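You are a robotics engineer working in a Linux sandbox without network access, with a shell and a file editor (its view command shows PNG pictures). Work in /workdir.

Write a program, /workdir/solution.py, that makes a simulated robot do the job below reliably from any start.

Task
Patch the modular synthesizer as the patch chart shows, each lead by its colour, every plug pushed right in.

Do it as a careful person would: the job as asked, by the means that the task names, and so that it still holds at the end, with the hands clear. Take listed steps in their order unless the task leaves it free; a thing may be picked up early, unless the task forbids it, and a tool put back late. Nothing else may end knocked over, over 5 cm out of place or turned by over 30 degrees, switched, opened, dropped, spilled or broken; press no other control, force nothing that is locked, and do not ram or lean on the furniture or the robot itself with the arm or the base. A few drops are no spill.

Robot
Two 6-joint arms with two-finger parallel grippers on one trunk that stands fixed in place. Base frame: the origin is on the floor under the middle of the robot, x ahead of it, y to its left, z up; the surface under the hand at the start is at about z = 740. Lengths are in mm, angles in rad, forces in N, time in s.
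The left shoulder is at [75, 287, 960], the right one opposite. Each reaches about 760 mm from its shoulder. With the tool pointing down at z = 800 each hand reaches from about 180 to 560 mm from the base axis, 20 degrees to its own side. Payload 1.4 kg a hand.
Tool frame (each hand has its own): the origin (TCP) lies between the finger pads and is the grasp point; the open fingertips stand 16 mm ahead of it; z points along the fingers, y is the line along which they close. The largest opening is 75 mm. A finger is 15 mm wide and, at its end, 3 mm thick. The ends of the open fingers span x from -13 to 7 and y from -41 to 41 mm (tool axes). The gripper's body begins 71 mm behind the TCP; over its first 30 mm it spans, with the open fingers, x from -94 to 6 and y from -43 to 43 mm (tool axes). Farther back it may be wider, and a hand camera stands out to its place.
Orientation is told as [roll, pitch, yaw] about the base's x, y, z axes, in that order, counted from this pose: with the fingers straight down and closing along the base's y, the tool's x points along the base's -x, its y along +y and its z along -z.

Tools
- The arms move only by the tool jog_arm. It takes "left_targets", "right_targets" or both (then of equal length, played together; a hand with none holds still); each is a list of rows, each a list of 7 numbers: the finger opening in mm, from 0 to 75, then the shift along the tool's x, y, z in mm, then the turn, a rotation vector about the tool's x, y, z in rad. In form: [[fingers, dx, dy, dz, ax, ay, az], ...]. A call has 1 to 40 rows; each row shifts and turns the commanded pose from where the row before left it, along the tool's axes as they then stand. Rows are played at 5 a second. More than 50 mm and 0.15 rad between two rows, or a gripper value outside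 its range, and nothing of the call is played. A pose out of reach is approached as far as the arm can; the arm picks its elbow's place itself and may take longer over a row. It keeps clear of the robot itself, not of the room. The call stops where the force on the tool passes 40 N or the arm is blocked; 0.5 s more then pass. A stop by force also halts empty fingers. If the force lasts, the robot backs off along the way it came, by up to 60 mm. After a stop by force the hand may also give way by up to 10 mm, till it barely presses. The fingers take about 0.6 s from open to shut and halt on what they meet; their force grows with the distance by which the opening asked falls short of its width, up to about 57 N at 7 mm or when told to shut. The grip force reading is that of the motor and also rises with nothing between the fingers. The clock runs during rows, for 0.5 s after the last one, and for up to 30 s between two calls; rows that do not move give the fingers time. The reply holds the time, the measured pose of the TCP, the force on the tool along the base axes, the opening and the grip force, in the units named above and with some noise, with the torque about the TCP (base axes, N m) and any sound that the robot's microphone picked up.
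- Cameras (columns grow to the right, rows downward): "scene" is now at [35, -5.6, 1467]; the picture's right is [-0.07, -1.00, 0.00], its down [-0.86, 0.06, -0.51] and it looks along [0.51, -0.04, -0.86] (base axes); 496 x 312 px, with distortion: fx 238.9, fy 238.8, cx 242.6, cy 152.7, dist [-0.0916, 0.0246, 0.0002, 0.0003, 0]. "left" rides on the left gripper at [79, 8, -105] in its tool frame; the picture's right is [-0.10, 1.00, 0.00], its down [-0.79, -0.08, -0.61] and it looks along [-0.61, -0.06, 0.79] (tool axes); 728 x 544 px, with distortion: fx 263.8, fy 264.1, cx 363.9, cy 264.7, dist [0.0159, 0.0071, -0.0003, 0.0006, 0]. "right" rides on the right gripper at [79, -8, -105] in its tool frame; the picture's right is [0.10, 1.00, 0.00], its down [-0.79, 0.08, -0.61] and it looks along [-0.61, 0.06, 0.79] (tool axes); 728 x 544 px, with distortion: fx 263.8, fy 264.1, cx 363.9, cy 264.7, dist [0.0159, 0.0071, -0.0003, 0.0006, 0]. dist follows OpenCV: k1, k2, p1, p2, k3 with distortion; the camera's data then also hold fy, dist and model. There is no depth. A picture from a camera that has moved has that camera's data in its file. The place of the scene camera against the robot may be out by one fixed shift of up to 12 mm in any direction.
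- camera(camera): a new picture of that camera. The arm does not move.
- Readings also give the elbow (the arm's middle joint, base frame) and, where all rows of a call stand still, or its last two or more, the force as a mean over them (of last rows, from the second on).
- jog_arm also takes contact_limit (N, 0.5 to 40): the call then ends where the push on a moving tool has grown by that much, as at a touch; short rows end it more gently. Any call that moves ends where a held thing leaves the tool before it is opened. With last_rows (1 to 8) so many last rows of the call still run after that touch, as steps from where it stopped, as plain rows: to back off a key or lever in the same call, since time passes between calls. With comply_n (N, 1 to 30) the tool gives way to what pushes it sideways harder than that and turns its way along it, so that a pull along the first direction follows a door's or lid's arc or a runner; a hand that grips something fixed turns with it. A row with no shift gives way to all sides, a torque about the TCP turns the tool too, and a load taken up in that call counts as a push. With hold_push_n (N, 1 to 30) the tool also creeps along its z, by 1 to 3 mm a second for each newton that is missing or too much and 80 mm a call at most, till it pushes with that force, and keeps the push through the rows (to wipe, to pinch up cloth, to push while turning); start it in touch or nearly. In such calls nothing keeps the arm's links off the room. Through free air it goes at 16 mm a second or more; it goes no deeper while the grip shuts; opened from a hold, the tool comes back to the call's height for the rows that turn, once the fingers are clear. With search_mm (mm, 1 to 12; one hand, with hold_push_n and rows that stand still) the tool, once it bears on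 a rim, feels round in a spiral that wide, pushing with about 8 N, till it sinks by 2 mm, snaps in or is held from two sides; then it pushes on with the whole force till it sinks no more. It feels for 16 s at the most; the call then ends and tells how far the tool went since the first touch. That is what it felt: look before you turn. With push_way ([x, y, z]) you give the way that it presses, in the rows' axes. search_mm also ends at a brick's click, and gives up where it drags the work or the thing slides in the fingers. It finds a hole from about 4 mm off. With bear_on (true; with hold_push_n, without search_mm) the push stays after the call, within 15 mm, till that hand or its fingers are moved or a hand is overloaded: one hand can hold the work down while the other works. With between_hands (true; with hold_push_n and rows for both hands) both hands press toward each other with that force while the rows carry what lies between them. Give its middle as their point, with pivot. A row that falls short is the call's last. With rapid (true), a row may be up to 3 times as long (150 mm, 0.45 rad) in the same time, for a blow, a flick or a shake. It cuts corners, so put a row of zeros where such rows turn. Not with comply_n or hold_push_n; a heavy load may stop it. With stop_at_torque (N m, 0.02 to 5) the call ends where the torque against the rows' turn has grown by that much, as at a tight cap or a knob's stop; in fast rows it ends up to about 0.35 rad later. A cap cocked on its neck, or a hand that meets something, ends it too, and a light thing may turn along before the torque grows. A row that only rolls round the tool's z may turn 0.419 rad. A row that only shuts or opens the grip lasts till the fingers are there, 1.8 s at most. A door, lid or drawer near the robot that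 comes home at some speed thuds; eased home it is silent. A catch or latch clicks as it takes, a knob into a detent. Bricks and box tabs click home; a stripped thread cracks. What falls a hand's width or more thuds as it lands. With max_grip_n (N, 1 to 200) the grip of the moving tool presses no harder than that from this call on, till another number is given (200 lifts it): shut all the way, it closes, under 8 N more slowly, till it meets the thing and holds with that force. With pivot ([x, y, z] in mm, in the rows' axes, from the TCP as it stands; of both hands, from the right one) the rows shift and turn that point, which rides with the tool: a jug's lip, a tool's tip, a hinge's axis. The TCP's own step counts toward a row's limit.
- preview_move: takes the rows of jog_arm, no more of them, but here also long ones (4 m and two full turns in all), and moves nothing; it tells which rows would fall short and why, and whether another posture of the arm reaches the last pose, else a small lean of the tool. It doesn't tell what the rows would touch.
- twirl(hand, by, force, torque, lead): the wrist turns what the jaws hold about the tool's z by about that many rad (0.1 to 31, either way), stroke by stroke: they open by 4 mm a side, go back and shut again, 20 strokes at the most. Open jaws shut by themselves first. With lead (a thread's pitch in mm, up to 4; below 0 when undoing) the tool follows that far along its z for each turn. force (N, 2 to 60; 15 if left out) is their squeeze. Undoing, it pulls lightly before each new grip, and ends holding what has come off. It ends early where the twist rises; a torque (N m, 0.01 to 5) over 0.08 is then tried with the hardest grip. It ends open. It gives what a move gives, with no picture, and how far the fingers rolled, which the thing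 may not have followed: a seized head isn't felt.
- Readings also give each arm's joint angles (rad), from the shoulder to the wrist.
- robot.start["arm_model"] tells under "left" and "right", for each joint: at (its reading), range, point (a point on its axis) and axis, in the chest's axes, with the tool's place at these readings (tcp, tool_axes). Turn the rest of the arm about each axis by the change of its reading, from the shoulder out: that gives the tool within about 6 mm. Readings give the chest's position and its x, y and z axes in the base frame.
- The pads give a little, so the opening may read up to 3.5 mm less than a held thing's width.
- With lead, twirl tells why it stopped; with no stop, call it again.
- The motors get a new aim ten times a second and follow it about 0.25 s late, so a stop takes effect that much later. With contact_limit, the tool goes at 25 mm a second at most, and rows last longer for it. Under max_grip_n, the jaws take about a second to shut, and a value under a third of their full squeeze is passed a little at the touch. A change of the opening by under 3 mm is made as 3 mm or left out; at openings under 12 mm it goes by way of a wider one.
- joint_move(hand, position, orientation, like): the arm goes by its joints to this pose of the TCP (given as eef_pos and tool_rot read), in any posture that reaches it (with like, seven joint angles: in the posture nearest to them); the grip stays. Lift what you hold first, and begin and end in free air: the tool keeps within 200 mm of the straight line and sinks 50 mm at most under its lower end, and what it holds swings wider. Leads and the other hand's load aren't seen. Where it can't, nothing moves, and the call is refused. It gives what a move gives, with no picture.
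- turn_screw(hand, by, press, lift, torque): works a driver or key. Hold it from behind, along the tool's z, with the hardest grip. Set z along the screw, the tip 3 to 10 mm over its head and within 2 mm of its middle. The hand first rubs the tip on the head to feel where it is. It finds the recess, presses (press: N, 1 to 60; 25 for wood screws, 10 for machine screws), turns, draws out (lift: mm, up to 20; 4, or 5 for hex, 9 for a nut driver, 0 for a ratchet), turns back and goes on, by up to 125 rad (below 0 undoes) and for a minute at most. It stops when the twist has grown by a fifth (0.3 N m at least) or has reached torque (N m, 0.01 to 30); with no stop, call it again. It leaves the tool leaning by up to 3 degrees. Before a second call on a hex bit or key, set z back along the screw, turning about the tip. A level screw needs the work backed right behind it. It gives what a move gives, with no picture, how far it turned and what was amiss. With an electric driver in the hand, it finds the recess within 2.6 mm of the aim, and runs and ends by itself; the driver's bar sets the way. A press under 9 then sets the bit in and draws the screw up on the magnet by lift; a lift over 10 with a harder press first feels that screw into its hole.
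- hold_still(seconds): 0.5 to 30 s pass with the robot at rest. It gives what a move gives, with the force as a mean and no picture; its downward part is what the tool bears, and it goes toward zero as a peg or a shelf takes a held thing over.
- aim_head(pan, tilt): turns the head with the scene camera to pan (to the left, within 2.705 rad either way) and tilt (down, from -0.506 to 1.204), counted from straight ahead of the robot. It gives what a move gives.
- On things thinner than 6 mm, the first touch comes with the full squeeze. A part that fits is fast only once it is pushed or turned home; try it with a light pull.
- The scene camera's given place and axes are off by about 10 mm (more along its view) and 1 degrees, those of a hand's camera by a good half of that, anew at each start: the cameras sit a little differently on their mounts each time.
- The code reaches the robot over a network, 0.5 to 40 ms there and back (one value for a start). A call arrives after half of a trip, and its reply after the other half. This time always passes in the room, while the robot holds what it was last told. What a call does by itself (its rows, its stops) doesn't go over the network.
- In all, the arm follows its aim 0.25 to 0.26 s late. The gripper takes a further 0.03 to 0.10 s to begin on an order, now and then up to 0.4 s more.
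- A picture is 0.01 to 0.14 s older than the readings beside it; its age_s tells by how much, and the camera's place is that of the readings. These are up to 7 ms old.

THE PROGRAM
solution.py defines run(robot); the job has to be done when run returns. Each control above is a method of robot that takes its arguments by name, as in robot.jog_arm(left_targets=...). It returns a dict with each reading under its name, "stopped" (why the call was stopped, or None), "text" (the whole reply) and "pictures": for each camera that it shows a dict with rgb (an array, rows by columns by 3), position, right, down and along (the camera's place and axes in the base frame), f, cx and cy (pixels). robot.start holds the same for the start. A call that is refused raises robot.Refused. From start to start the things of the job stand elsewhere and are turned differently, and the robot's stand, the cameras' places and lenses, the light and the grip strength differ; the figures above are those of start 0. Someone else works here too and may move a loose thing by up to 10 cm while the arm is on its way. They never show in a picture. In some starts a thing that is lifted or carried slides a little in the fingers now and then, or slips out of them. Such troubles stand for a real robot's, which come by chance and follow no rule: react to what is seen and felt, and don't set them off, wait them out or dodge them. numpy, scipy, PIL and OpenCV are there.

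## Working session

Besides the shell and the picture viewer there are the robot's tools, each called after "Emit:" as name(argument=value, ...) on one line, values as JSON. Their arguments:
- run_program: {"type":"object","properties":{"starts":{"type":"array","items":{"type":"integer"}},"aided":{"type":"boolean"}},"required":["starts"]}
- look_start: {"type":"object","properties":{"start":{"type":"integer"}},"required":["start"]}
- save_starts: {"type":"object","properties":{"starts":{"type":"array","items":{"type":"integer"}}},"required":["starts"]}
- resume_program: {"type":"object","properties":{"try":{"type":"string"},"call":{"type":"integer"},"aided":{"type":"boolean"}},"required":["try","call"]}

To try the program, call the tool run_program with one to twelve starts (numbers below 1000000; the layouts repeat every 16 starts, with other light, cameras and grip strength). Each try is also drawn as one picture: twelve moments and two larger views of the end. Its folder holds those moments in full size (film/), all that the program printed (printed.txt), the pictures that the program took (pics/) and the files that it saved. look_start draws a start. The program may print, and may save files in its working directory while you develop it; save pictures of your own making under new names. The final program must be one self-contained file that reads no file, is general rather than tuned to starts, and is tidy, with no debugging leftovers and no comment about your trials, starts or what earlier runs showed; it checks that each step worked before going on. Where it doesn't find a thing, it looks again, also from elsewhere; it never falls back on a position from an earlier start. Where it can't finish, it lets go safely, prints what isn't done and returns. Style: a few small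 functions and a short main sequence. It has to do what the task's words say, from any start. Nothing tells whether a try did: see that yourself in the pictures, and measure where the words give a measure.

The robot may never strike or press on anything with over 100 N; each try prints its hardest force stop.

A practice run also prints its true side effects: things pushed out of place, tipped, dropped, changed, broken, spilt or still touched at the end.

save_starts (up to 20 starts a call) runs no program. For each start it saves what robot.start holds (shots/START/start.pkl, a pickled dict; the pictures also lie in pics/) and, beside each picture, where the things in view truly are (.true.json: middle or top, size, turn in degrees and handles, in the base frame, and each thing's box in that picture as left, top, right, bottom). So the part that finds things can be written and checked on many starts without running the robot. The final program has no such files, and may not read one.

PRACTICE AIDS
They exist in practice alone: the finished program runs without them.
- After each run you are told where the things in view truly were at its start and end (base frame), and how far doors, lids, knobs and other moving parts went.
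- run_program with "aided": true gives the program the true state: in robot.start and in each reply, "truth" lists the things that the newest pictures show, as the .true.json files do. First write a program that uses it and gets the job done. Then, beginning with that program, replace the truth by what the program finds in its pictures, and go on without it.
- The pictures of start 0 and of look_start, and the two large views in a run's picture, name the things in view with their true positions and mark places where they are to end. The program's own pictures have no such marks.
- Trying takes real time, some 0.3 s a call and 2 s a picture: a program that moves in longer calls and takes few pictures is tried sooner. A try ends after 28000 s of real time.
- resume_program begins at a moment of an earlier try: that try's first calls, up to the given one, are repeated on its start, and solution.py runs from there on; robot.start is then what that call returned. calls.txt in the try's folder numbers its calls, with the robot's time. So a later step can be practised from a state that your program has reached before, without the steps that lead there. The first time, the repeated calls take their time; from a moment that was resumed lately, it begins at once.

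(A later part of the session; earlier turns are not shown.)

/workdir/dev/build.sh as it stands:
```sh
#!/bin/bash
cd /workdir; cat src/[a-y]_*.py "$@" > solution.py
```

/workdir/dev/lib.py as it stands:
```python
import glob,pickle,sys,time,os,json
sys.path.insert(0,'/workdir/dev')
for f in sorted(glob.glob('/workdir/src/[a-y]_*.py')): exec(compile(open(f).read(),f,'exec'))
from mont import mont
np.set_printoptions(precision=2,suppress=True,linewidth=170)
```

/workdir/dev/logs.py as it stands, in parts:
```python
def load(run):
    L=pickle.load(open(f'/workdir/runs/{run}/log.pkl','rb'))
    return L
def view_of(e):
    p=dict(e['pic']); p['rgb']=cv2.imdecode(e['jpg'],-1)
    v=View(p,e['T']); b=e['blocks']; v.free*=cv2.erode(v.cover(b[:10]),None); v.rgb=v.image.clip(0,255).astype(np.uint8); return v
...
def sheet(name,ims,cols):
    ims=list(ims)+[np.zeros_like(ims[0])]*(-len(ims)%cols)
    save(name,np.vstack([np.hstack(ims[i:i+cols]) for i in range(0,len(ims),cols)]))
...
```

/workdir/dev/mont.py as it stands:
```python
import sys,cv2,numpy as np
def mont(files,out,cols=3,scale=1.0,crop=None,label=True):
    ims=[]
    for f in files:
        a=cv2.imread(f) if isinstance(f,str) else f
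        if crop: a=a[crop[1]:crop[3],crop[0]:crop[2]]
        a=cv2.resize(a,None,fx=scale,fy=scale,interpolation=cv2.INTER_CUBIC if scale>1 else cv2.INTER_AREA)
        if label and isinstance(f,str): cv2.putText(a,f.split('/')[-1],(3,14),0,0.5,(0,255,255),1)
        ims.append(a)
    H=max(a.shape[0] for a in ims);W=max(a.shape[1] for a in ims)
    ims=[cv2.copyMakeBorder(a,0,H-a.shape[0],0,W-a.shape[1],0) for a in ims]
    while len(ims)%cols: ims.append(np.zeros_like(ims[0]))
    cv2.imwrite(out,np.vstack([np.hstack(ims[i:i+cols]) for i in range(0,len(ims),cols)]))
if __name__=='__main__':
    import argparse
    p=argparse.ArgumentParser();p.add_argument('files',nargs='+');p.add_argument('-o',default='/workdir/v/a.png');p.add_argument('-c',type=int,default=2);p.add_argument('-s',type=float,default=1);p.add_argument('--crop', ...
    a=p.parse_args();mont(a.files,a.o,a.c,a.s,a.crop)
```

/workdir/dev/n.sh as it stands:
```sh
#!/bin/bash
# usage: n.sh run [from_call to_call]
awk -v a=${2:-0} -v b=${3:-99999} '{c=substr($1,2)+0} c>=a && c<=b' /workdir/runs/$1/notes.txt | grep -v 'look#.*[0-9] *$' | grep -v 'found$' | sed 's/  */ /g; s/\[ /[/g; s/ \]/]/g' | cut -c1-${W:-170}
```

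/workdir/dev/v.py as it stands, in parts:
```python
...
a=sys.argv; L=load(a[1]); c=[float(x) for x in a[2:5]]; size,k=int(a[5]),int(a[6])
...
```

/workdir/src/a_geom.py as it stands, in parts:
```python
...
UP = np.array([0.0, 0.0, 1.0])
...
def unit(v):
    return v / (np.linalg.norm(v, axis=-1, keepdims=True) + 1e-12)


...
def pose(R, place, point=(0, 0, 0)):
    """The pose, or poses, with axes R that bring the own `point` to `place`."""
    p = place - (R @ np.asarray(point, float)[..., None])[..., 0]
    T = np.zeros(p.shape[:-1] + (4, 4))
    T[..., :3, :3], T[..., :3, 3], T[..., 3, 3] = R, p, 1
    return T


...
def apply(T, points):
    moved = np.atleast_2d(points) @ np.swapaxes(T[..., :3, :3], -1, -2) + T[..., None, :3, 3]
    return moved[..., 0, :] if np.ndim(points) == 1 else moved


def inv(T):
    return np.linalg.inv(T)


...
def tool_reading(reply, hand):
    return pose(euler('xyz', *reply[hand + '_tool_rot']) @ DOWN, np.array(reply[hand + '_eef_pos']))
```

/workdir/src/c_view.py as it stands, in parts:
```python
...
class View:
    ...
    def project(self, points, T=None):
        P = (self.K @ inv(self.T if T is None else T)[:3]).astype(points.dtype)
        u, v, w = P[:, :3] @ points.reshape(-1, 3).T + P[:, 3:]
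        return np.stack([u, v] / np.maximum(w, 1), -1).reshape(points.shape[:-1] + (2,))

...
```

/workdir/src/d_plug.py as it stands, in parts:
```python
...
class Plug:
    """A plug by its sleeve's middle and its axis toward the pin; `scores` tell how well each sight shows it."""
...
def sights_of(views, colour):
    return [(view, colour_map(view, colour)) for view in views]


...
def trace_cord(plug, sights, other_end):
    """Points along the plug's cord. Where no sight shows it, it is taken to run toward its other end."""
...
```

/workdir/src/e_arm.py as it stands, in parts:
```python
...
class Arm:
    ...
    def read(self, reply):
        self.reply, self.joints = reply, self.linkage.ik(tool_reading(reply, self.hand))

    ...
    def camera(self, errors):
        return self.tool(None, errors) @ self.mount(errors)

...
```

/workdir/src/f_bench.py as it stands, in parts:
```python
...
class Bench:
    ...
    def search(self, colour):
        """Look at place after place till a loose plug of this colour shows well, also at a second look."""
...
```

```bash
cd /workdir; cp solution.py dev/sol_036.py; python dev/s.py 036 0 4 7 8 13
```

```text
036_start0 
 0 red: R c90 g <44H> h88/79 o2 L c90 g <60I> t3 ! p14 st <77II> t5 t5 t5 t5 
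 129 red: g pull !pop pull <147H> h70/78 o5 R c83 g <163I> t3 ! p13 st <178II> t2 ! p14 st 
 192 yellow: L c92 g <210H> h76/64 o4 R c76 g <225I> t3 ! p14 st <241II> t3 ! p13 st 
 257 blue: s51 SLID slid[-38.5,-21.3,-4.2] R(135,12,-12) c56 g <295H> h70/75 o4 L c80 g <310I> sw h74/75 o4 R c88 g <331I> t3 ! p14 st <348II> t5 ! p16 st 
 366 pink: L c87 g <386H> h82/70 o5 R+ c89 g <400I> t4 ! p15 st <417II> t3 ! p14 st 
 433 green: L c91 g <451H> h82/88 o1 R c87 g <467I> sw SLID h77/86 o2 L c86 g <489I> t4 ! p15 st <505II> SLID t2 ! p14 st 
 518 inspect st st5:-1.2/0.5 st st st st st st st st st 
 533 end 1551s 10
036_start4 
 0 red: L c93 g <45H> h- h40/76 o4 R+ c90 g <62I> t3 ! p14 st <77II> t4 ! p13 st 
 95 yellow: L c91 g <113H> h- h76/86 o5 R+ c82 g <129I> t3 ! p14 st <146II> t3 ! p13 st 
 163 blue: R(135,0,-12) c59 g <181H> h- h77/86 o2 L c79 g <197I> sw h63/66 o5 R c87 g <219I> t4 ! p15 st <237II> t4 ! p13 st 
 255 pink: f- R(95,0,-12) c68 g <276H> SLID h78/77 o2 L c79 g <290I> sw h69/75 o4 R c82 g <311I> t3 ! p15 st <326II> t4 ! p14 st 
 343 green: L c93 g <361H> h78/67 o4 R c78 g <376I> t4 ! p15 st <392II> t3 ! p14 st 
 407 inspect st st st st st8:1.3/0.7 st st st11:6.2/0.8 st st st 
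 422 end 1281s 10
036_start7 
 0 red: a- R(90,0,0) c67 g <50H> h79/84 o7 L+ SLID c-2 h93/89 o5 L+ c91 g <70I> sw h45/71 h68/83 o6 R c92 g <94I> t3 ! p14 st <111II> t4 ! p14 st 
 128 yellow: L c86 g <146H> h82/75 o2 R c85 g <161I> t3 ! p14 st <177II> t3 ! p14 st 
 193 blue: R(130,12,-24) c59 g <212H> h69/85 o3 L c85 g <226I> sw h84/84 o1 R c88 g <249I> t3 ! p14 st <266II> t5 t5 t5 t5 
 316 blue: g pull !pop pull <333H> h74/63 o5 R c88 g <349I> t4 ! p14 st <366II> t5 ! p15 st 
 384 pink: f- R c73 g <404H> h86/83 o1 L c90 g <419I> t4 ! p14 st <436II> t3 ! p14 st 
 452 green: L(90,0,0) c79 g <470H> h86/85 o1 R c88 g <486I> sw h86/57 h53/91 o1 L c89 g <507I> t3 ! p14 st <524II> t5 STOP:force@539 ! p15 st10:0.5/0.5 
 543 inspect st st st st st st st st st st st10:0.4/0.5 
 558 end 1621s 10
036_start8 
 0 red: R c89 g <44H> h89/90 o1 L c90 g <60I> t3 ! p14 st <75II> t3 ! p13 st 
 92 yellow: L c88 g <110H> h79/57 h42/81 o4 R+ c77 g <127I> t4 ! p12 st <145II> t4 ! p14 st 
 163 blue: s14 SLID slid[-28.1,-15.8,-3.5] R(125,12,-12) c55 g <203H> h59/78 h77/86 o2 L c80 g <218I> sw h68/68 o5 R c83 g <241I> t4 ! p13 st <258II> t4 ! p14 st 
 276 pink: R c85 g <294H> h80/73 o4 L+ c86 g <309I> t3 ! p14 st <326II> t4 ! p13 
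 343 green: f- L c89 g <366H> h70/76 o4 R c83 G0.0 h73/76 o4 R c86 G8.2 h74/80 o4 R c87 g <414I> sw h67/64 o6 L c82 g <435I> t3 ! p14 st <451II> t4 ! p15 st 
 468 inspect st st st st st8:0.8/0.5 st st st st st st 
 483 end 1423s 10
036_start13 
 0 red: R c90 g <46H> h87/79 o1 L c88 g <63I> t3 ! p14 st <79II> t4 ! p15 st 
 96 yellow: L c89 g <113H> h87/85 o1 R c90 g <128I> t5 ! p16 st <147II> t4 ! p14 st 
 165 blue: STOP:blocked@170 SLID R(125,12,-12) c62 g <184H> h76/78 o2 L c83 g <202I> sw h83/80 o2 R c88 g <224I> t4 ! p15 st <242II> t3 p12 p12 st4:1.5/0.9 g p2 st4:1.4/0.9 
 278 pink: R(90,0,0) c70 g <297H> h84/83 o1 L c89 g <315I> sw h87/77 o3 R c85 g <335I> t3 ! p15 st <352II> t2 ! p13 st g p2 st7:5.4/0.6 
 386 pink: g p1 st7:5.6/0.6 
 401 pink: g p0 st7:7.0/0.7 
 416 green: a- L(90,0,0) c79 g <440H> h93/86 o9 R+ c88 g <454I> STOP:arm@455 STOP:arm@456 sw h- h- h- h- h82/81 o8 L c82 g <494I> t3 ! p14 st <511II> t5 t2 ! p16 st 
 536 inspect st st5:-1.4/0.4 st st4:2.1/0.9 st st4:1.9/0.9 st st11:7.8/0.7 st st st 
 551 end 1654s 10
```

```bash
cd /workdir && python dev/s.py 036 1 3 6
```

```text
036_start1 
 0 red: R c91 g <44H> h77/62 o5 L SLID c93 g <60I> t3 ! p14 st <75II> t4 ! p14 st 
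 93 yellow: L c90 g <113H> h75/48 h43/76 o9 R+ c71 g <130I> STOP:arm@131 STOP:arm@132 STOP:arm@133 t2 p-4 t3 p-5 t5 STOP:force@170 t5 sw h- h47/61 o47>18 h74/78 o8 L c62 G0.0 h82/76 o8 L c67 G0.0 h80/74 o8 L c65 G0.0 h82/74 o8 L c58 G0.0 h79/71 o8 L c69 G0.0 h83/73 o8 L c65 G0.0 
 311 yellow: R(90,0,0) c71 g <330H> h71/82 o84>57d9 STOP:joint@337 h76/86 o20d6 L+ c74 g <355I> sw h75/52 h52/55 o50>12 h- h43/73 o104>40 h- h37/49 h83/48 h50/74 o4 R c78 g <408I> t4 ! p14 st <426II> t5 ! p14 st g p1 st 
 466 blue: s7 R(105,12,-24) c67 G0.0 
 483 blue: R(95,18,168) c77 g <500H> h73/82 o3 L c86 g <516I> sw h84/88 o3 R+ c85 g <540I> t4 ! p14 st <558II> t3 ! p14 st g p1 st 
 593 pink: R c87 g <611H> h91/61 h53/83 o4 L+ c90 g <627I> t3 ! p15 st <644II> t4 ! p13 st 
 661 green: f- f- L(95,0,0) c73 g <685H> h67/79 o6 R+ c82 g <699I> sw h82/61 h52/60 o6 L c90 g <723I> t2 ! p14 st <739II> t2 ! p14 st g p1 st 
 771 inspect st st5:0.5/0.4 st1:2.2/0.3 st st8:2.2/0.5 st st st11:0.6/0.3 st st st 
 785 end 2492s 10
036_start3 
 0 red: R(90,0,0) c69 g <46H> SLID h59/62 h- h71/53 h44/55 o10 L c94 g <72I> sw h49/70 h69/0 h58/64 h40/86 o9 R c94 g <102I> t2 ! p13 st <118II> t4 ! p15 st 
 134 yellow: L c84 g <152H> h74/78 o5 R+ c83 g <167I> t4 ! p14 st <185II> t3 ! p14 st 
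 202 blue: f- f- R(95,0,-12) c68 g <224H> h88/89 o7 L+ c82 g <239I> STOP:arm@240 STOP:arm@241 sw SLID h- h- h- h- h- h- h- h- h- h- h- h- h- h- 
 322 blue: f- L(90,0,0) c71 g <342H> h73/84 o8 R+ c80 g <355I> sw h68/69 o5 L c86 G0.0 h64/87 o7 L c85 G0.0 h64/86 o8 L+ c83 G0.0 h66/86 o8 L+ c86 G0.0 h61/85 h85/66 o9 L+ c86 G0.0 h62/86 o13>10 h62/86 h86/51 o7 L+ c84 G0.0 
 538 blue: f- L c74 G0.0 
 561 pink: R c76 g <579H> h70/89 o5 L+ c86 G0.0 h60/87 h82/69 o3 L c89 G0.0 h61/84 h85/41 o8 L+ c89 G0.0 h67/85 o6 L+ c90 G4.4 STOP:joint@692 h- h83/64 o7 L+ c92 g <708I> t3 ! p15 st <725II> t3 ! p14 st 
 742 green: L(90,0,0) c80 g <760H> h85/83 o1 R c85 g <776I> sw h79/78 o3 L c82 G0.0 h82/77 o3 L c82 G9.0 <811I> t3 ! p14 st <828II> t5 t5 t5 t5 
 878 green: g pull !pop <897H> h- h- h50/56 h51/72 o12 L c84 g <924I> t3 ! p15 st <941II> t4 ! p14 st 
 958 inspect st st st st8:1.2/0.8 st st st st10:0.5/0.5 
 973 end 3622s 8
036_start6 
 0 red: f- R(90,0,0) c72 g <47H> SLID h54/53 h32/73 h- h28/59 o11 L c85 G0.0 h- h23/67 o8 L c89 G6.8 h- h26/75 o7 L c88 G7.6 h- h- h92/94 o4 L+ c91 g <134I> sw h- h- h- h- h61/53 h56/67 o7 R c80 g <173I> t2 ! p13 st <188II> t2 ! p15 st 
 203 yellow: SLID L c91 g <221H> h69/47 h45/71 o5 R c64 g <239I> t3 ! p15 st <256II> t3 ! p16 st 
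 272 blue: s6 R(130,18,-12) c55 g <290H> h86/84 o1 L c88 g <305I> sw h66/69 o6 R c84 g <326I> t5 ! p14 st <344II> t4 ! p15 st 
 361 pink: f- R c64 G0.0 
 378 pink: f- R c77 g <397H> h86/88 o1 L c86 g <412I> t3 ! p15 st <429II> t3 ! p14 st 
 446 green: L(90,0,0) c76 g <464H> h- h31/76 h- h- h78/69 o31>28d4 h78/73 o4 R c82 G0.0 h76/70 o30d2 R+ c82 G0.0 h80/71 o35d-1 R+ c83 G0.0 h78/70 o34d-0 R+ c82 G0.0 
 553 green: L(120,-12,0) c58 STOP:force@566 g <569H> h- h- h- h- h57/86 h84/80 o6 R c81 g <603I> sw h61/46 h39/62 o12 L+ c90 g <627I> t3 p9 ! p14 st <645II> t2 ! p14 st 
 661 inspect st st st st st8:1.3/0.6 st st st11:0.4/0.5 st14:0.4/0.5 st st 
 675 end 2170s 10
```

```bash
cd /workdir && grep -B1 "standing? \(4\|7\|11\) " runs/036_start13/notes.txt | grep -v '^--' | cut -c1-110; W=150 dev/n.sh 036_start13 242 277; cat dev/v.py
```

```text
[241 704s]   look#44 r (132, 190, 3) [ 0.1 -0.1 -0.3 -0.1  0.2  1. ] 2 
[241 704s] standing? 11 [-0.2  0.5 -0.7] [0.8]
[259 756s]   look#46 l (128, 190, 0) [ 0.1 -0.  -0.   1.2  1.2 -0.8] 2 
[259 756s] standing? 4 [-0.1 -0.2  1.5] [0.9]
[277 798s]   look#48 l (122, 190, 0) [ 0.1 -0.1  0.2  0.9  0.7 -0.4] 2 
[277 798s] standing? 4 [-0.2 -0.5  1.4] [0.9]
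[366 1068s]   look#62 l (109, 176, 0) [ 0.2  0.1  0.   1.1  0.9 -1. ] 3 
[366 1068s] standing? 7 [-0.2 -0.4  0.8] [0.8]
[385 1125s]   look#64 r (119, 184, 1) [-0.   0.   0.1  1.4 -1.3  0. ] 2 
[385 1125s] standing? 7 [-0.2  0.4  5.4] [0.6]
[400 1167s]   look#67 r (115, 184, 1) [ 0.   0.1  0.1  1.6 -1.  -0. ] 2 
[400 1167s] standing? 7 [ 0.  -0.1  5.6] [0.6]
[415 1210s]   look#70 r (120, 184, 1) [-0.   0.1  0.1  0.8 -1.1  0.2] 1 
[415 1210s] standing? 7 [-0.  0.  7.] [0.7]
[542 1626s] standing? 1 [-0.1 -0.1  0.9] [0.8 0.7]
[542 1626s] standing? 4 [-0.4 -0.1  2.1] [0.8 0.9]
[546 1635s] standing? 8 [0.3 0.1 0.8] [0.6 0.7]
[546 1635s] standing? 4 [-0.6 -0.1  1.9] [0.8 0.9]
[546 1635s] standing? 7 [0.  0.  0.7] [0.6 0.6]
[551 1654s]   look#100 r (162, 190, 1) [ 0.3 -0.1  0.   0.2  1.9  1.6] 7 
[551 1654s] standing? 11 [-0.1  0.1  7.8] [0.1 0.7]
[242 708s] ===== second blue
[247 724s] true [-1.3 1.1 0.] tilt 3 est 2
[247 724s] held P([-5.1 -0. 5.] [86 2 51] [78]) strain 0.1
[254 738s] trail [-4.3 -1.3 -1.6] [-3.4 0.4 -1.5] [1.6 -0.5 -4.8]
[255 743s] push [2.1 -0.5 -12.3] [0.3 -0.7 0.5]
[256 749s] push [2.1 -0.8 -12.4] [0.3 -0.7 0.4]
[259 756s] standing? 4 [-0.1 -0.2 1.5] [0.9]
[273 786s] down P([-5.3 0.4 5.6] [86 0 51] []) gap 9.8
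[274 792s] push [0.7 -0.4 -1.5] [-0.1 -0.9 -0.1]
[277 798s] standing? 4 [-0.2 -0.5 1.4] [0.9]
# usage: v.py run x y z size k idx...
exec(open('/workdir/dev/lib.py').read()); exec(open('/workdir/dev/logs.py').read())
a=sys.argv; L=load(a[1]); c=[float(x) for x in a[2:5]]; size,k=int(a[5]),int(a[6])
ims=[]
for i in a[7:]:
    im=closeup(L[int(i)],c,[],size,k,1.2)[::-1,::-1].copy(); cv2.putText(im,i,(4,16),0,0.6,(255,255,0),2); ims.append(im)
sheet('a.png',ims,min(len(ims),1500//(size*k)))
```

```bash
cd /workdir && python dev/v.py 036_start13 -39 60 15 110 3 46 48 96 97 && cp v/a.png v/b.png && python dev/v.py 036_start13 -39 -20 15 110 3 62 64 67 70 && cp v/a.png v/c.png && python dev/v.py 036_start13 -1 -80 15 110 3 97 98 99 100 && python -c "
import cv2,numpy as np
cv2.imwrite('v/a.png',np.vstack([cv2.imread('v/'+n+'.png') for n in 'bca']))"
```

```text
(no output)
```

View /workdir/v/a.png

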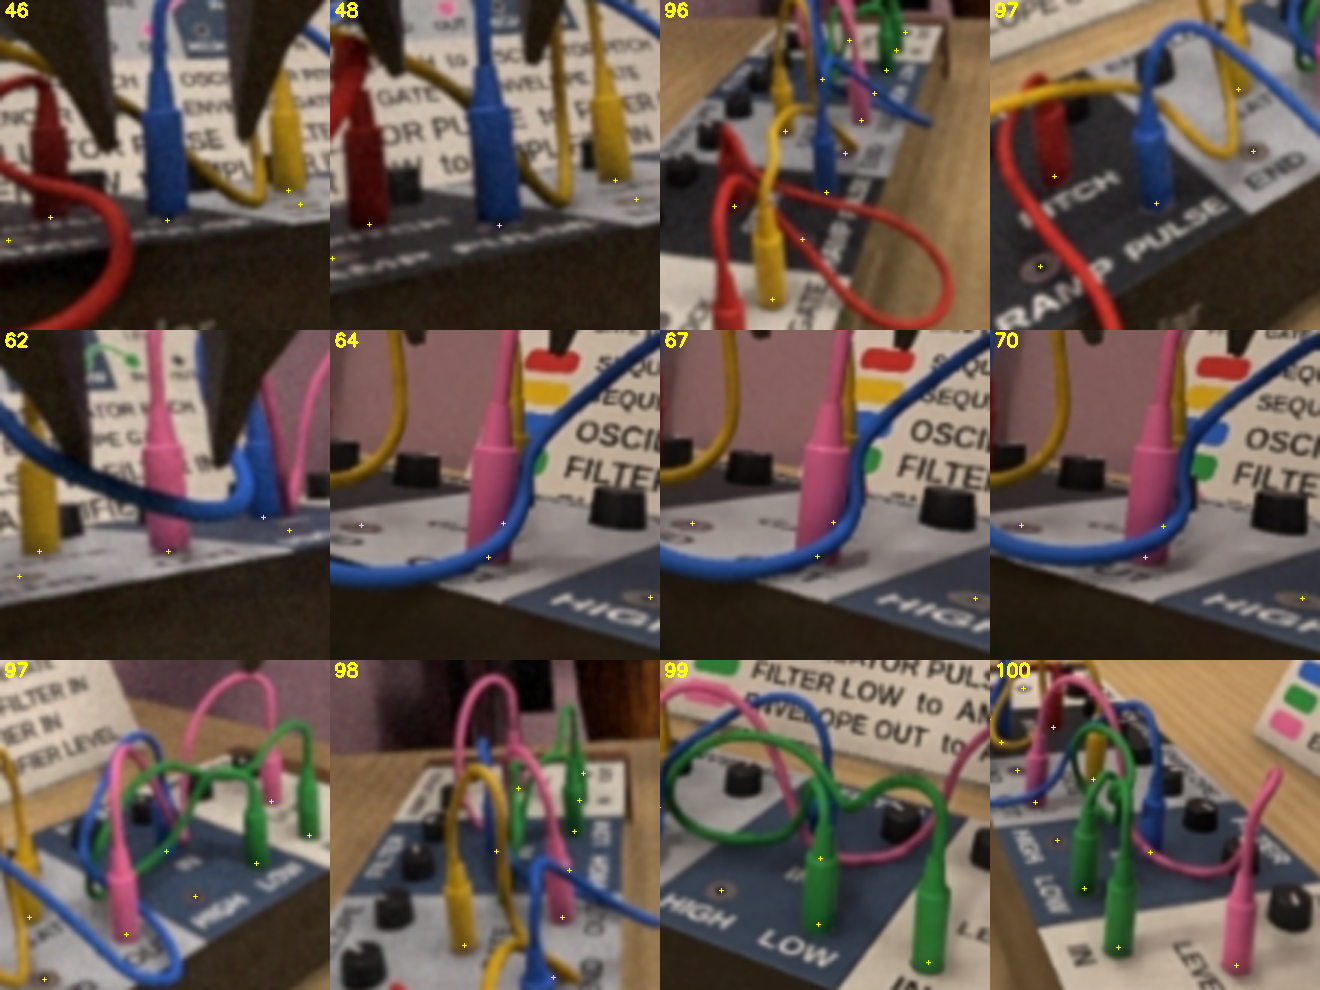

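```bash
cd /workdir && grep -h "down P.*\[\]) gap" runs/036_start*/notes.txt | sed 's/  */ /g'; sed -n 258,277p runs/036_start13/calls.txt | tr '\n' ';'; echo; for a in "0 77 147" "7 266 333" "3 828 897"; do set -- $a; W=140 dev/n.sh 036_start$1 $2 $3; done
```

```text
[140 357s] down P([2.6 0.5 8.2] [86 0 50] []) gap 9.6
[461 1552s] down P([0.8 0.2 9.6] [86 0 51] []) gap 9.6
[588 1905s] down P([0.4 0.5 8.7] [86 0 51] []) gap 9.6
[766 2449s] down P([0.5 0.9 9. ] [86 0 51] []) gap 9.9
[273 786s] down P([-5.3 0.4 5.6] [86 0 51] []) gap 9.8
[381 1113s] down P([ 4.7 -0.1 8.7] [87 0 50] []) gap 9.8
[396 1155s] down P([ 3.5 -0.2 9. ] [87 0 50] []) gap 9.8
[411 1197s] down P([2.7 0.4 8.9] [86 0 50] []) gap 9.8
[891 3362s] down P([5.1 0.1 7.9] [87 0 49] []) gap 9.2
[326 946s] down P([ 5.6 -0.1 8.4] [87 0 49] []) gap 9.6
258 755.5 s jog_arm;259 755.5 s camera;260 759.0 s jog_arm;261 760.4 s jog_arm;262 764.7 s jog_arm;263 764.7 s camera;264 767.3 s jog_arm;265 769.2 s jog_arm;266 770.9 s jog_arm;267 772.4 s jog_arm;268 777.8 s jog_arm;269 779.4 s jog_arm;270 781.1 s jog_arm;271 782.8 s jog_arm;272 784.5 s jog_arm;273 786.2 s jog_arm;274 791.8 s jog_arm;275 793.5 s jog_arm;276 798.2 s jog_arm;277 798.2 s camera;
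[77 212s] ===== second red
[82 229s] true [-1.6 -0.2 0.6] tilt 1 est 0
[82 229s] held P([5.2 1.5 14.5] [87 1 49] [71]) strain 0.2
[91 242s] trail [-6.8 -1.8 -2.1] [-3. -0.8 -1.6] [0.4 -0.9 -1.6] [2.3 -0.1 -1.8] [2.8 -0.3 -1.9]
[93 245s] true [-1.6 -0.5 1.2] tilt 2 est 0
[93 245s] held P([5.4 1.2 15.] [87 0 49] [73]) strain 0.2
[102 260s] trail [-12.1 -2.2 -2.9] [-6.1 -0.6 -2.7] [-0.1 -0.9 -2.6] [2.5 0.2 -3.8] [3.8 -0.1 -3.6]
[104 263s] true [-1.7 -1. 0.3] tilt 4 est 0
[104 263s] held P([4.6 0.2 14.7] [87 0 49] [74]) strain 0.2
[113 278s] trail [-11.1 -3.6 -2.2] [-5.6 -3.8 -1.9] [0.8 -2.9 -2.] [4.6 -2.3 -2.3] [5. -2.5 -2.3]
[115 281s] true [-1.7 -0.9 1.] tilt 4 est 1
[115 281s] held P([4.4 0. 14.8] [87 1 49] [73]) strain 0.2
[123 294s] trail [-11.4 1.6 -2.4] [-5.9 2. -2.] [-0.5 1.5 -1.8] [4.5 2. -1.8] [10.1 2.7 -2.]
[129 321s] ===== patch red
[140 357s] down P([2.6 0.5 8.2] [86 0 50] []) gap 9.6
[141 359s] pull 4 [1.2 2.1 -6.]
[142 362s] ['heard: pop']
[142 362s] pull 7 [0.6 1.8 -0.3]
[147 383s] ===== held red
[266 811s] ===== second blue
[271 828s] true [-2.2 -0.9 0.6] tilt 1 est 1
[271 828s] held P([3.4 1.1 9.2] [87 0 50] [74]) strain 0.1
[280 843s] trail [-5.9 -2.8 -1.1] [-2.4 -0.2 -0.5] [0.1 -1.5 -0.8] [2.7 0. -0.6] [7.8 -0.4 -0.8]
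[282 846s] true [-2.5 -0.8 0.2] tilt 0 est 0
[282 846s] held P([3.7 0.4 9.5] [87 1 50] [75]) strain 0.1
[291 860s] trail [-11.4 -1.8 -1.5] [-4. -0.4 -1.1] [1. -0.8 -1.] [6.1 -0. -1.1] [11.2 -1. -1.2]
[293 863s] true [-2.3 -0.2 0.] tilt 0 est 0
[293 863s] held P([3.9 -0.4 9.4] [87 0 50] [77]) strain 0.1
[300 875s] trail [-10.9 -2.9 -1.5] [-5.4 -2.1 -1.1] [1.2 -2.9 -1.3] [2.9 -1.9 -1.3] [3.2 -2. -1.4]
[302 878s] true [-2.3 -0.3 0.2] tilt 0 est 0
[302 878s] held P([4.1 -0.4 9.4] [87 1 50] [80]) strain 0.1
[310 891s] trail [-11.2 2.6 -1.4] [-6. 2.4 -1.4] [-0.1 2.3 -1.4] [4.3 2.7 -1.2] [9.7 2.4 -1.5]
[316 917s] ===== patch blue
[326 946s] down P([5.6 -0.1 8.4] [87 0 49] []) gap 9.6
[327 948s] pull 4 [0.7 -0.5 -7.6]
[328 951s] ['heard: pop']
[328 951s] pull 7 [3.8 -0.6 3.3]
[333 971s] ===== held blue
[828 3216s] ===== second green
[833 3233s] true [11.8 -7. 1.] tilt 5 est 2
[833 3233s] held P([5.9 -0.6 8.3] [87 2 50] [55]) strain 0.3
[842 3247s] trail [-7.5 -0.8 -1.4] [-2.5 -0.4 -1.1] [0.5 -0.5 -1.2] [2. -0.5 -1.] [5.1 -0.8 -0.9]
[844 3250s] true [11.7 -6.8 0.6] tilt 3 est 1
[844 3250s] held P([6.2 -0.4 8.6] [87 2 50] [54]) strain 0.3
[853 3264s] trail [-11.1 0.4 -1.9] [-4.5 1.5 -1.6] [-1.1 0.7 -1.6] [3.7 0.4 -1.5] [9.2 -0.2 -1.5]
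[855 3267s] true [11.7 -5.9 -0.1] tilt 3 est 1
[855 3267s] held P([6. 0.4 8.5] [87 1 50] [57]) strain 0.3
[863 3280s] trail [-10.7 -2.4 -1.6] [-4.6 -0.8 -1.6] [-0.7 -2.1 -1.5] [5. -2.2 -1.7] [9.3 -3.2 -1.5]
[865 3284s] true [11.2 -6.6 0.8] tilt 3 est 1
[865 3284s] held P([6. -0.7 8.5] [87 0 50] [57]) strain 0.3
[872 3295s] trail [-11.5 2.7 -2.1] [-5.9 2.7 -1.6] [0.5 2.2 -1.9] [4.6 2.4 -1.7] [10.6 1.6 -1.7]
[878 3323s] ===== patch green
[891 3362s] down P([5.1 0.1 7.9] [87 0 49] []) gap 9.2
[892 3364s] pull 4 [1.2 0.3 -4.3]
[893 3367s] ['heard: pop']
[897 3384s] ===== held green
```

```bash
cd /workdir && W=150; awk '{c=substr($1,2)+0} c>=356 && c<=420' runs/036_start3/notes.txt | sed 's/  */ /g; s/\[ /[/g' | cut -c1-150; echo; awk '{c=substr($1,2)+0} c>=776 && c<=811' runs/036_start3/notes.txt | sed 's/  */ /g; s/\[ /[/g' | cut -c1-150; for a in "1 190 311" "6 47 134" "6 464 553" "8 366 414"; do set -- $a; echo $a; dev/n.sh 036_start$1 $2 $3 | grep "true\|down" | cut -c1-80 | paste - - ; done
```

```text
[357 1249s] release 1.0
[365 1282s] look#82 l (115, 116, 3) [0.1 -0.1 0.2 -1.3 0. 0.3] 1 
[367 1285s] look#83 l (6, 8, 0) UNPLACED
[367 1285s] hanging P([-133.4 -20.6 160.3] [0 26 -97] [68 69])
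[367 1285s] offers [5.3 10.3 12.3 8.8 15.3 8.6 4529.3 4659.3] 16.8
[367 1285s] grasp left P([-133.4 -20.6 160.3] [0 26 -97] [68 69]) [60. -72. 0.]
[369 1294s] look#84 l (158, 164, 5) [0.2 0. -0.7 0.2 0.6 -1. ] 7 
[369 1294s] close P([-133.7 -19.9 158.9] [-7 49 -87] [20 16 86])
[369 1294s] true [-0.6 -1. -0.7] tilt 30 est 30
[386 1393s] down P([-11.6 -0.8 19.5] [89 11 43] [20 16 86]) gap 0.0
[391 1416s] look#85 l (98, 104, 2) [0.1 -0.2 -0.1 -0.7 -1.5 0.5] 2 
[393 1419s] look#86 l (129, 133, 2) [-0. -0.1 0.1 -0.7 0.4 0.7] 1 
[393 1419s] hanging P([-134.7 -14.7 159.2] [5 26 -96] [64 87])
[393 1419s] offers [6.7 11.7 14.4 9.8 22.9 9.5 4654.6 4608.2] 13.4
[393 1419s] grasp left P([-134.7 -14.7 159.2] [5 26 -96] [64 87]) [60. -84. 0.]
[395 1429s] look#87 l (143, 162, 3) [0.2 -0.1 -0.5 0.3 0.7 -1. ] 5 
[395 1429s] close P([-133.4 -18.2 158.3] [-6 50 -86] [18 26 85])
[395 1429s] true [0.1 -0.8 -0.2] tilt 31 est 30
[413 1533s] down P([-10.8 0.1 18.9] [89 10 44] [18 26 85]) gap 0.0
[418 1556s] look#88 l (97, 104, 1) [0.1 -0.2 0. -1. -1.7 0.4] 1 
[420 1558s] look#89 l (131, 135, 2) [0. -0.1 0.2 -1. 0.4 0.4] 1 
[420 1558s] hanging P([-134.4 -12.1 160.5] [-4 48 -87] [64 86])
[420 1558s] offers [8.1 13.1 56.6 10.6 119.8 9.6 4718.9 4615.7] 16.5
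[420 1558s] grasp left P([-134.4 -12.1 160.5] [-4 48 -87] [64 86]) [66. -66. 0.]

[776 3054s] down P([2. -0.7 8.1] [86 0 50] [25 23 85]) gap 9.6
[776 3054s] ===== plug_in green
[778 3065s] release 1.0
[786 3097s] look#142 l (104, 107, 1) [0.1 -0.1 0.1 -1.2 -0.4 0. ] 1 
[788 3100s] look#143 l (0, 15, 0) UNPLACED
[788 3100s] hanging P([-141.8 -17.8 145.9] [36 -7 -93] [79 78])
[788 3100s] offers [3. 7. 6.6 7.9 6.7 7.2 4728.7 4705.6] 33.6
[788 3100s] grasp left P([-141.8 -17.8 145.9] [36 -7 -93] [79 78]) [60. -120. 0.]
[790 3104s] look#144 l (42, 44, 0) UNPLACED
[790 3104s] close P([-142.7 -18.3 146.7] [32 31 -89] [26 17 82])
[790 3104s] true [-0.5 -1.5 -0.5] tilt 24 est 27
[797 3126s] down P([4.1 0.2 7.9] [87 -1 50] [26 17 82]) gap 0.0
[802 3144s] look#145 l (97, 101, 0) [0.1 -0.1 -0.3 -0.6 -1.9 0.1] 2 
[804 3147s] look#146 l (2, 2, 0) UNPLACED
[804 3147s] hanging P([-142.5 -18.3 144.1] [35 -6 -93] [82 77])
[804 3147s] offers [3.2 7.3 7. 8.1 7.2 7.6 4699.6 4686.2] 32.3
[804 3147s] grasp left P([-142.5 -18.3 144.1] [35 -6 -93] [82 77]) [60. -120. 0.]
[806 3152s] look#147 l (44, 46, 0) UNPLACED
[806 3152s] close P([-143.4 -18.6 145.3] [32 28 -91] [25 17 82])
[806 3152s] true [-0.8 -0.1 -1. ] tilt 24 est 25
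[811 3170s] down P([4.5 0.1 7.2] [87 0 50] [25 17 82]) gap 9.0
[811 3170s] ===== plug_in green
1 190 311
[199 606s] true [0.3 1.8 0.8] tilt 43 est 40	[209 652s] down P([-32.9 -0.1 -1.5] [84 9 54] [20 23 62]) gap 0.0
[218 683s] true [1.1 1. -0.7] tilt 43 est 40	[228 730s] down P([-34.5 1.3 -1.9] [84 10 53] [23 22 67]) gap 0.0
[237 761s] true [1.1 1. -1.] tilt 43 est 41	[247 806s] down P([-33.2 -0.2 -1.3] [84 10 53] [22 22 65]) gap 0.0
[256 837s] true [0.7 2.3 0.6] tilt 43 est 41	[266 883s] down P([-37.1 -2.1 -2.1] [84 10 54] [22 22 58]) gap 0.0
[275 914s] true [1.4 -0. -0.9] tilt 43 est 42	[285 960s] down P([-36.6 -1.8 -2.9] [83 11 54] [22 22 69]) gap 0.0
[294 990s] true [1.2 -0. -0.5] tilt 43 est 42	[304 1033s] down P([-36.3 -4.2 -2.4] [83 10 54] [23 22 65]) gap 0.0
6 47 134
[66 198s] true [0.9 0.6 1.6] tilt 38 est 39	[74 217s] down P([3.5 -0.3 8.9] [87 0 50] [15 7 18 85]) gap 0.0
[85 260s] true [1.1 0.7 1.2] tilt 42 est 43	[92 278s] down P([1.9 0.9 7.1] [86 0 50] [20 6 19 89]) gap 6.8
[103 320s] true [1.3 0.1 1.6] tilt 42 est 42	[108 334s] down P([3.9 1. 8.2] [87 0 50] [21 7 19 88]) gap 7.6
[127 414s] true [-0.8 1.4 0.7] tilt 39 est 38	[134 428s] down P([4.2 0.8 8.1] [92 0 40] [27 27 91]) gap 9.7
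6 464 553
[497 1588s] true [-1.3 -1.6 -0.2] tilt 28 est 28	[503 1602s] down P([1.8 -0.1 8.9] [87 0 50] [23 18 82]) gap 0.0
[512 1634s] true [-1.2 -1.2 -0.3] tilt 29 est 30	[517 1647s] down P([1.6 -1.2 7.1] [91 -1 41] [21 19 82]) gap 0.0
[526 1679s] true [-0.6 -1.4 0.3] tilt 29 est 31	[531 1693s] down P([2.6 0.2 7.3] [91 -1 41] [21 17 83]) gap 0.0
[540 1725s] true [-0.2 -1.3 0.4] tilt 31 est 32	[545 1740s] down P([3.8 -1.3 7.4] [91 0 40] [21 15 82]) gap 0.0
8 366 414
[375 1107s] true [-1.9 -0.5 0.1] tilt 5 est 3	[382 1130s] down P([3. 1.1 7.1] [86 0 50] [21 22 83]) gap 0.0
[391 1156s] true [-3. -1.6 -0.7] tilt 4 est 2	[398 1175s] down P([3.9 0.8 7.9] [87 0 50] [20 23 86]) gap 8.2
[407 1201s] true [-2.9 -2. -0.4] tilt 4 est 4	[414 1219s] down P([1.9 -0.1 8.4] [86 0 50] [19 25 87]) gap 9.6
```

```bash
cd /workdir && cat > dev/hg.py <<'E'
# usage: hg.py run:call ...  the views of the hanging plug for the grasp that closes at this call, with the traced cord
exec(open('/workdir/dev/lib.py').read()); exec(open('/workdir/dev/logs.py').read())
import re
def nums(s): return np.array([float(x) for x in s.split()])
ims=[]
for arg in sys.argv[1:]:
    run,call=arg.split(':'); L=load(run); looks=[]
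    for l in open(f'/workdir/runs/{run}/notes.txt'):
        if int(l[1:].split()[0])>int(call): break
        if '===== patch' in l: colour=l.split()[-1]
        m=re.search(r'look#(\d+)',l)
        if m: looks.append(int(m[1]))
        m=re.search(r'hanging P\(\[(.*?)\] \[(.*?)\] \[(.*?)\]',l)
        if m: k=len(m[3].split()); plug=Plug(nums(m[1]),unit(nums(m[2]))); idx=looks[-k:]
        m=re.search(r'close P\(\[(.*?)\] \[(.*?)\]',l)
        if m: seen=Plug(nums(m[1]),unit(nums(m[2]))); near=looks[-1]
    V=[view_of(L[i]) for i in idx]; cord=trace_cord(plug,sights_of(V,colour),np.array([-90,0,430.]))
    e=L[near]; V=V[-2:]+[view_of(e)]
    print(arg,'q',e['joints'],'cord in tool',apply(inv(e['tool']@pose(np.eye(3),49.5*UP)),cord[::3]).round().astype(int).tolist())
    for v in V:
        im=cv2.convertScaleAbs(v.rgb,alpha=1.6)
        for p in v.project(cord): cv2.circle(im,tuple(int(x) for x in p),1,(255,255,0),-1)
        cx,cy=v.project(cord[4]).astype(int); ims.append(cv2.copyMakeBorder(im,300,300,300,300,0)[cy+300-170:cy+300+170,cx+300-110:cx+300+110][::-1,::-1].copy())
sheet('a.png',ims,6)
E
python dev/hg.py 036_start3:797 036_start8:382 036_start6:74 036_start6:517 036_start3:386 036_start1:209
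```

```text
036_start3:797 q [-0.42 -0.21  2.63 -0.45  2.25  0.62] cord in tool [[-19, -6, -2], [-47, 0, -7], [-70, 18, -8], [-94, 36, -8], [-118, 52, -1], [-144, 67, -6]]
036_start8:382 q [ 0.38 -0.31  2.27  0.03  1.03 -0.19] cord in tool [[-17, 4, -8], [-46, 9, -14], [-75, 14, -21], [-103, 16, -32], [-132, 20, -36], [-157, 30, -27]]
036_start6:74 q [-0.28  0.1   2.68 -1.07  2.49  0.7 ] cord in tool [[-18, -3, -2], [-43, 4, -16], [-61, 22, -31], [-79, 44, -41], [-98, 67, -45], [-119, 88, -41]]
036_start6:517 q [ 0.21  0.37  2.18 -0.47  0.2  -0.07] cord in tool [[-20, -2, -3], [-45, -3, -20], [-51, 21, -32], [-63, 47, -23], [-84, 63, -10], [-112, 74, -6]]
036_start3:386 q [-1.02 -0.05  2.13  0.3   0.91 -0.24] cord in tool [[-29, -1, -4], [-51, 16, -16], [-74, 31, -27], [-97, 40, -44], [-120, 48, -62], [-143, 51, -81]]
036_start1:209 q [-0.28  0.82  1.29  1.18  2.66  0.81] cord in tool [[-73, -14, -21], [-85, -41, -22], [-100, -63, -35], [-113, -86, -49], [-127, -109, -63], [-141, -130, -79]]
```

View /workdir/v/a.png

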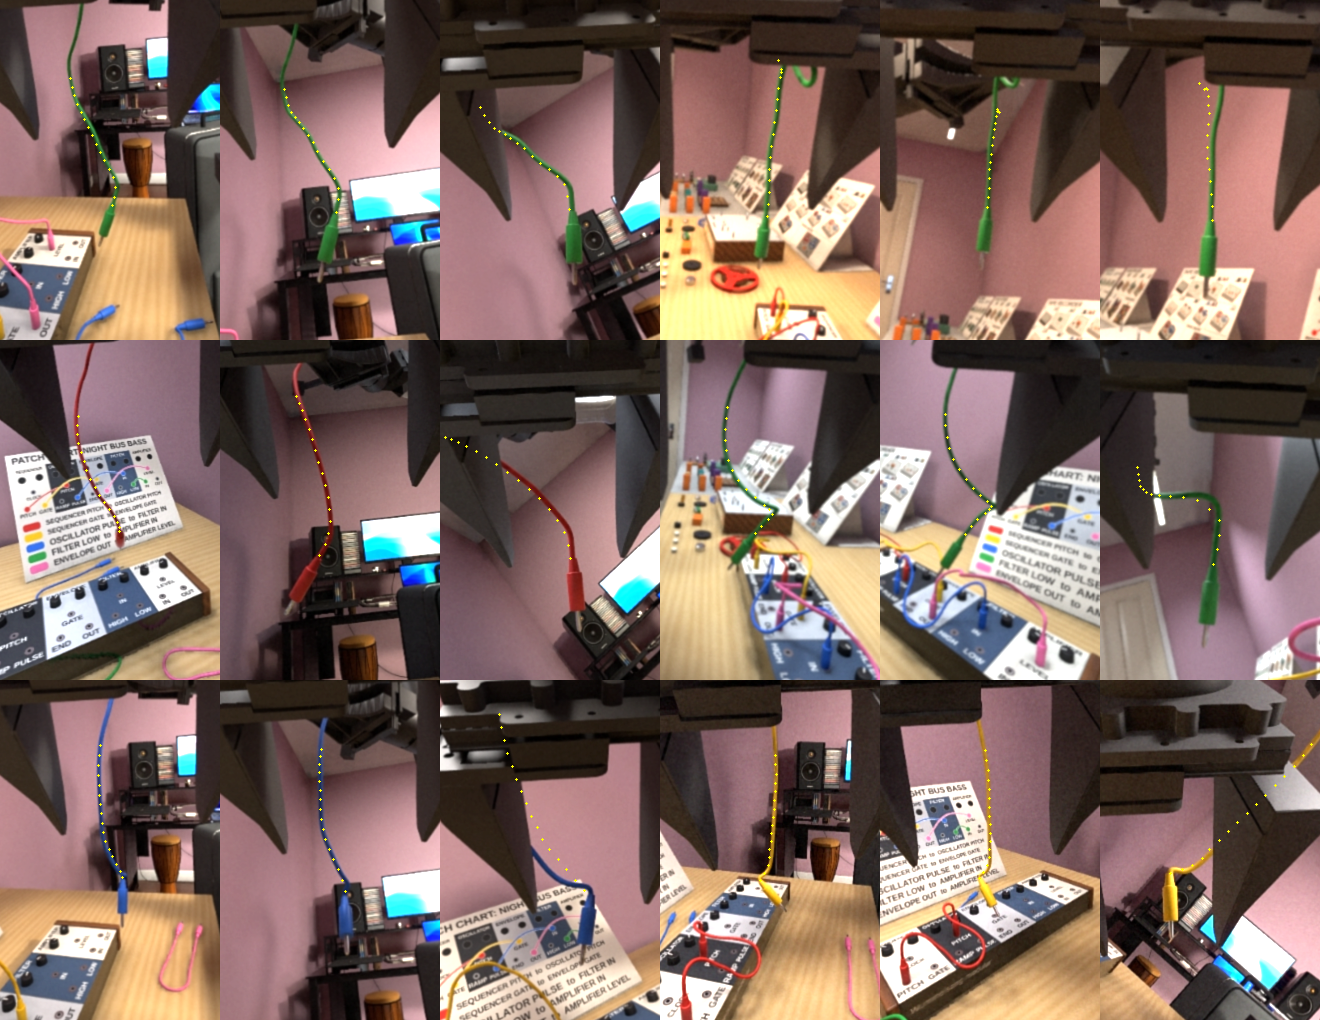

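```bash
cd /workdir && grep -h "STOP" runs/036_start*/notes.txt | cut -c1-260; sed -n 66,75p runs/036_start6/calls.txt | tr '\n' ';'; python - <<'E'
exec(open('/workdir/dev/lib.py').read()); exec(open('/workdir/dev/logs.py').read())
for e in load('036_start6'):
    if e['call'] in (66,): print(e['call'],[(t['centre'],t['tilt']) for t in e['truth'] if t['name']=='red plug'], e['errors'], e['pic']['position'])
E
cat > dev/x4.py <<'E'

def run(robot):
    for i, gap in enumerate((31, 31, 24, 18, 13, 0)):
        r = robot.jog_arm(left_targets=[[gap, 0, 0, 0, 0, 0, 0]] * 3)
        p = robot.camera(camera='left')
        T = tool_reading(r, 'left')
        print(gap, r['left_finger_gap'], r['stopped'], [(t['centre'], t['tilt'], apply(inv(T), np.array(t['centre'], float)).round()) for t in p['truth'] if t['name'] == 'red plug'])
        cv2.imwrite(f'g{i}.png', p['pictures']['left']['rgb'][::-1, ::-1, ::-1])
E
dev/build.sh dev/x4.py
```

```text
[131 382s]   STOP ['l', 'r'] ['right hand out of reach, approached as far as the arm can: row 8 (row 8: the arm would meet the other arm; short by 5.0 mm and 0.0'] [-79 -24 197   6 151 141] [ 85   8 209  15 228  45]
[132 383s]   STOP ['l', 'r'] ['stopped in row 2 (left hand): the arm was blocked (arm near the other arm); the commanded pose is now the measured one'] [-79 -24 197   7 151 140] [ 84   7 209  16 226  44]
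[133 384s]   STOP ['r', 'l'] ['left hand out of reach, approached as far as the arm can: row 3 (row 3: the arm would meet the other arm; short by 10.0 mm and 0.0'] [ 80   6 215   8 220  40] [-79 -24 201   4 151 131]
[170 498s]   STOP ['r'] ['stopped in row 22 (left hand): the force on the tool passed its limit at 42 N (the readings are from after the stop); the commande'] [  43   56  233 -102  152    0]
[337 1148s]   STOP ['l'] ['left hand out of reach, approached as far as the arm can: row 13 (row 13: joint 4 at its end (1 is at the shoulder); short by 16.0'] [-62 -40 187 153 122 -91]
[170 477s]   STOP ['l'] ['stopped in row 27 (left hand): the arm was blocked; the commanded pose is now the measured one'] [-49 129  40 150 176  43]
[455 1341s]   STOP ['l', 'r'] ['right hand out of reach, approached as far as the arm can: row 7 (row 7: the arm would meet the other arm; short by 5.0 mm and 0.0'] [-73  -6 164  53 154 143] [ 84  39 175  33 238  38]
[456 1342s]   STOP ['r', 'l'] ['stopped in row 1 (left hand): the arm was blocked (arm near the other arm); the commanded pose is now the measured one'] [ 84  39 174  34 238  38] [-73  -6 164  53 154 143]
[240 766s]   STOP ['l', 'r'] ['left hand out of reach, approached as far as the arm can: row 9 (row 9: the arm would meet the other arm; short by 10.0 mm and 0.0', 'right hand out of reach, approached as far as the arm can: row 9 (row 9: the arm would meet the
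[241 768s]   STOP ['l', 'r'] ['stopped in row 2 (left hand): the arm was blocked (arm near the other arm); the commanded pose is now the measured one'] [-86  18 185  40  99  22] [  80    7  121  101  158 -125]
[692 2830s]   STOP ['l'] ['left hand out of reach, approached as far as the arm can: row 4 (row 4: joint 4 at its end (1 is at the shoulder); short by 13.0 m'] [ -63  -20  294 -153  167  -22]
[566 1802s]   STOP ['l'] ['stopped in row 1 (left hand): the force on the tool passed its limit at 40 N (the readings are from after the stop); the commanded'] [-71  62 214 -39 169  39]
[539 1572s]   STOP ['l'] ['stopped in row 15 (left hand): the force on the tool passed its limit at 40 N (the readings are from after the stop); the commande'] [-73  84 172 -44 139 -14]
66 197.8 s camera;67 202.0 s jog_arm;68 204.5 s jog_arm;69 206.2 s jog_arm;70 208.0 s jog_arm;71 212.1 s jog_arm;72 213.6 s jog_arm;73 215.4 s jog_arm;74 217.1 s jog_arm;75 218.8 s jog_arm;66 [([419.0, 1.0, 1214.0], 90), ([418.0, 28.0, 935.0], 38)] [  0.01  -0.01   0.01   0.03   0.01   0.04   0.01  -0.01   0.01  -4.82   0.34  -8.15  -0.08 -27.31 -16.87   2.72] [402.7 202.5 901.9]
```

Emit:
resume_program(try="036_start6", call=72, aided=true)

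```text
start 6: the program ran to its end; ended at 221 s after 12 calls; force stops 0; side effects: sy red lead a is still touched; sy red lead b is still touched; picture: runs/037_start6/film.png
truly, at the start (base frame, mm): red patch lead middle [500.0, -140.0, 743.0]; red plug middle [518.0, -236.0, 745.0], turned 177.0 degrees; red plug middle [476.0, -233.0, 745.0], turned 179.0 degrees; yellow patch lead middle [283.0, 240.0, 743.0]; yellow plug middle [295.0, 336.0, 745.0], turned -20.0 degrees; yellow plug middle [335.0, 322.0, 745.0], turned -20.0 degrees; blue patch lead middle [655.0, 76.0, 743.0]; blue plug middle [688.0, -16.0, 745.0], turned -172.0 degrees; blue plug middle [647.0, -21.0, 745.0], turned -172.0 degrees; green patch lead middle [437.0, 99.0, 743.0]; green plug middle [381.0, 179.0, 745.0], turned 22.0 degrees; green plug middle [420.0, 195.0, 745.0], turned 22.0 degrees; pink patch lead middle [390.0, -81.0, 743.0]; pink plug middle [365.0, -175.0, 745.0], turned 153.0 degrees; pink plug middle [327.0, -155.0, 745.0], turned 153.0 degrees; roller cap middle [310.0, 396.0, 746.0], turned -90.0 degrees
truly, at the end (base frame, mm): red patch lead middle [403.0, 41.0, 1085.0]; red plug middle [419.0, 1.0, 1214.0], turned -113.0 degrees; red plug middle [421.0, 12.0, 936.0], turned 123.0 degrees; yellow patch lead middle [283.0, 240.0, 743.0]; yellow plug middle [295.0, 336.0, 745.0], turned -20.0 degrees; yellow plug middle [335.0, 322.0, 745.0], turned -20.0 degrees; blue patch lead middle [655.0, 76.0, 743.0]; blue plug middle [688.0, -16.0, 745.0], turned -172.0 degrees; blue plug middle [647.0, -21.0, 745.0], turned -172.0 degrees; green patch lead middle [437.0, 99.0, 743.0]; green plug middle [381.0, 179.0, 745.0], turned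 22.0 degrees; green plug middle [420.0, 195.0, 745.0], turned 22.0 degrees; pink patch lead middle [378.0, -68.0, 743.0]; pink plug middle [344.0, -154.0, 746.0], turned 148.0 degrees; pink plug middle [329.0, -152.0, 746.0], turned 158.0 degrees; modular synthesizer middle [513.0, 90.0, 770.0], turned -92.0 degrees
31 31.0 None [([419.0, 1.0, 1214.0], 90, array([-221.,  151.,   -4.])), ([425.0, 15.0, 935.0], 38, array([14.,  2., 26.]))]
31 31.0 None [([419.0, 1.0, 1214.0], 90, array([-221.,  151.,   -4.])), ([425.0, 15.0, 935.0], 38, array([14.,  2., 26.]))]
24 24.1 None [([419.0, 1.0, 1214.0], 90, array([-220.,  150.,   -3.])), ([424.0, 15.0, 935.0], 38, array([14.,  0., 26.]))]
18 18.0 None [([419.0, 1.0, 1214.0], 90, array([-221.,  149.,   -3.])), ([422.0, 15.0, 934.0], 38, array([14., -2., 25.]))]
13 13.0 None [([419.0, 1.0, 1214.0], 90, array([-221.,  149.,   -3.])), ([421.0, 15.0, 934.0], 38, array([13., -3., 25.]))]
0 0.0 None [([419.0, 1.0, 1214.0], 90, array([-220.,  149.,   -3.])), ([421.0, 12.0, 936.0], 42, array([11., -3., 27.]))]
```

```bash
cd /workdir && python -c "
import cv2,numpy as np
ims=[cv2.convertScaleAbs(cv2.imread(f'runs/037_start6/g{g}.png')[60:380,230:500],alpha=2) for g in (0,2,3,4,5)]
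cv2.imwrite('v/a.png',np.hstack(ims))"
```

```text
(no output)
```

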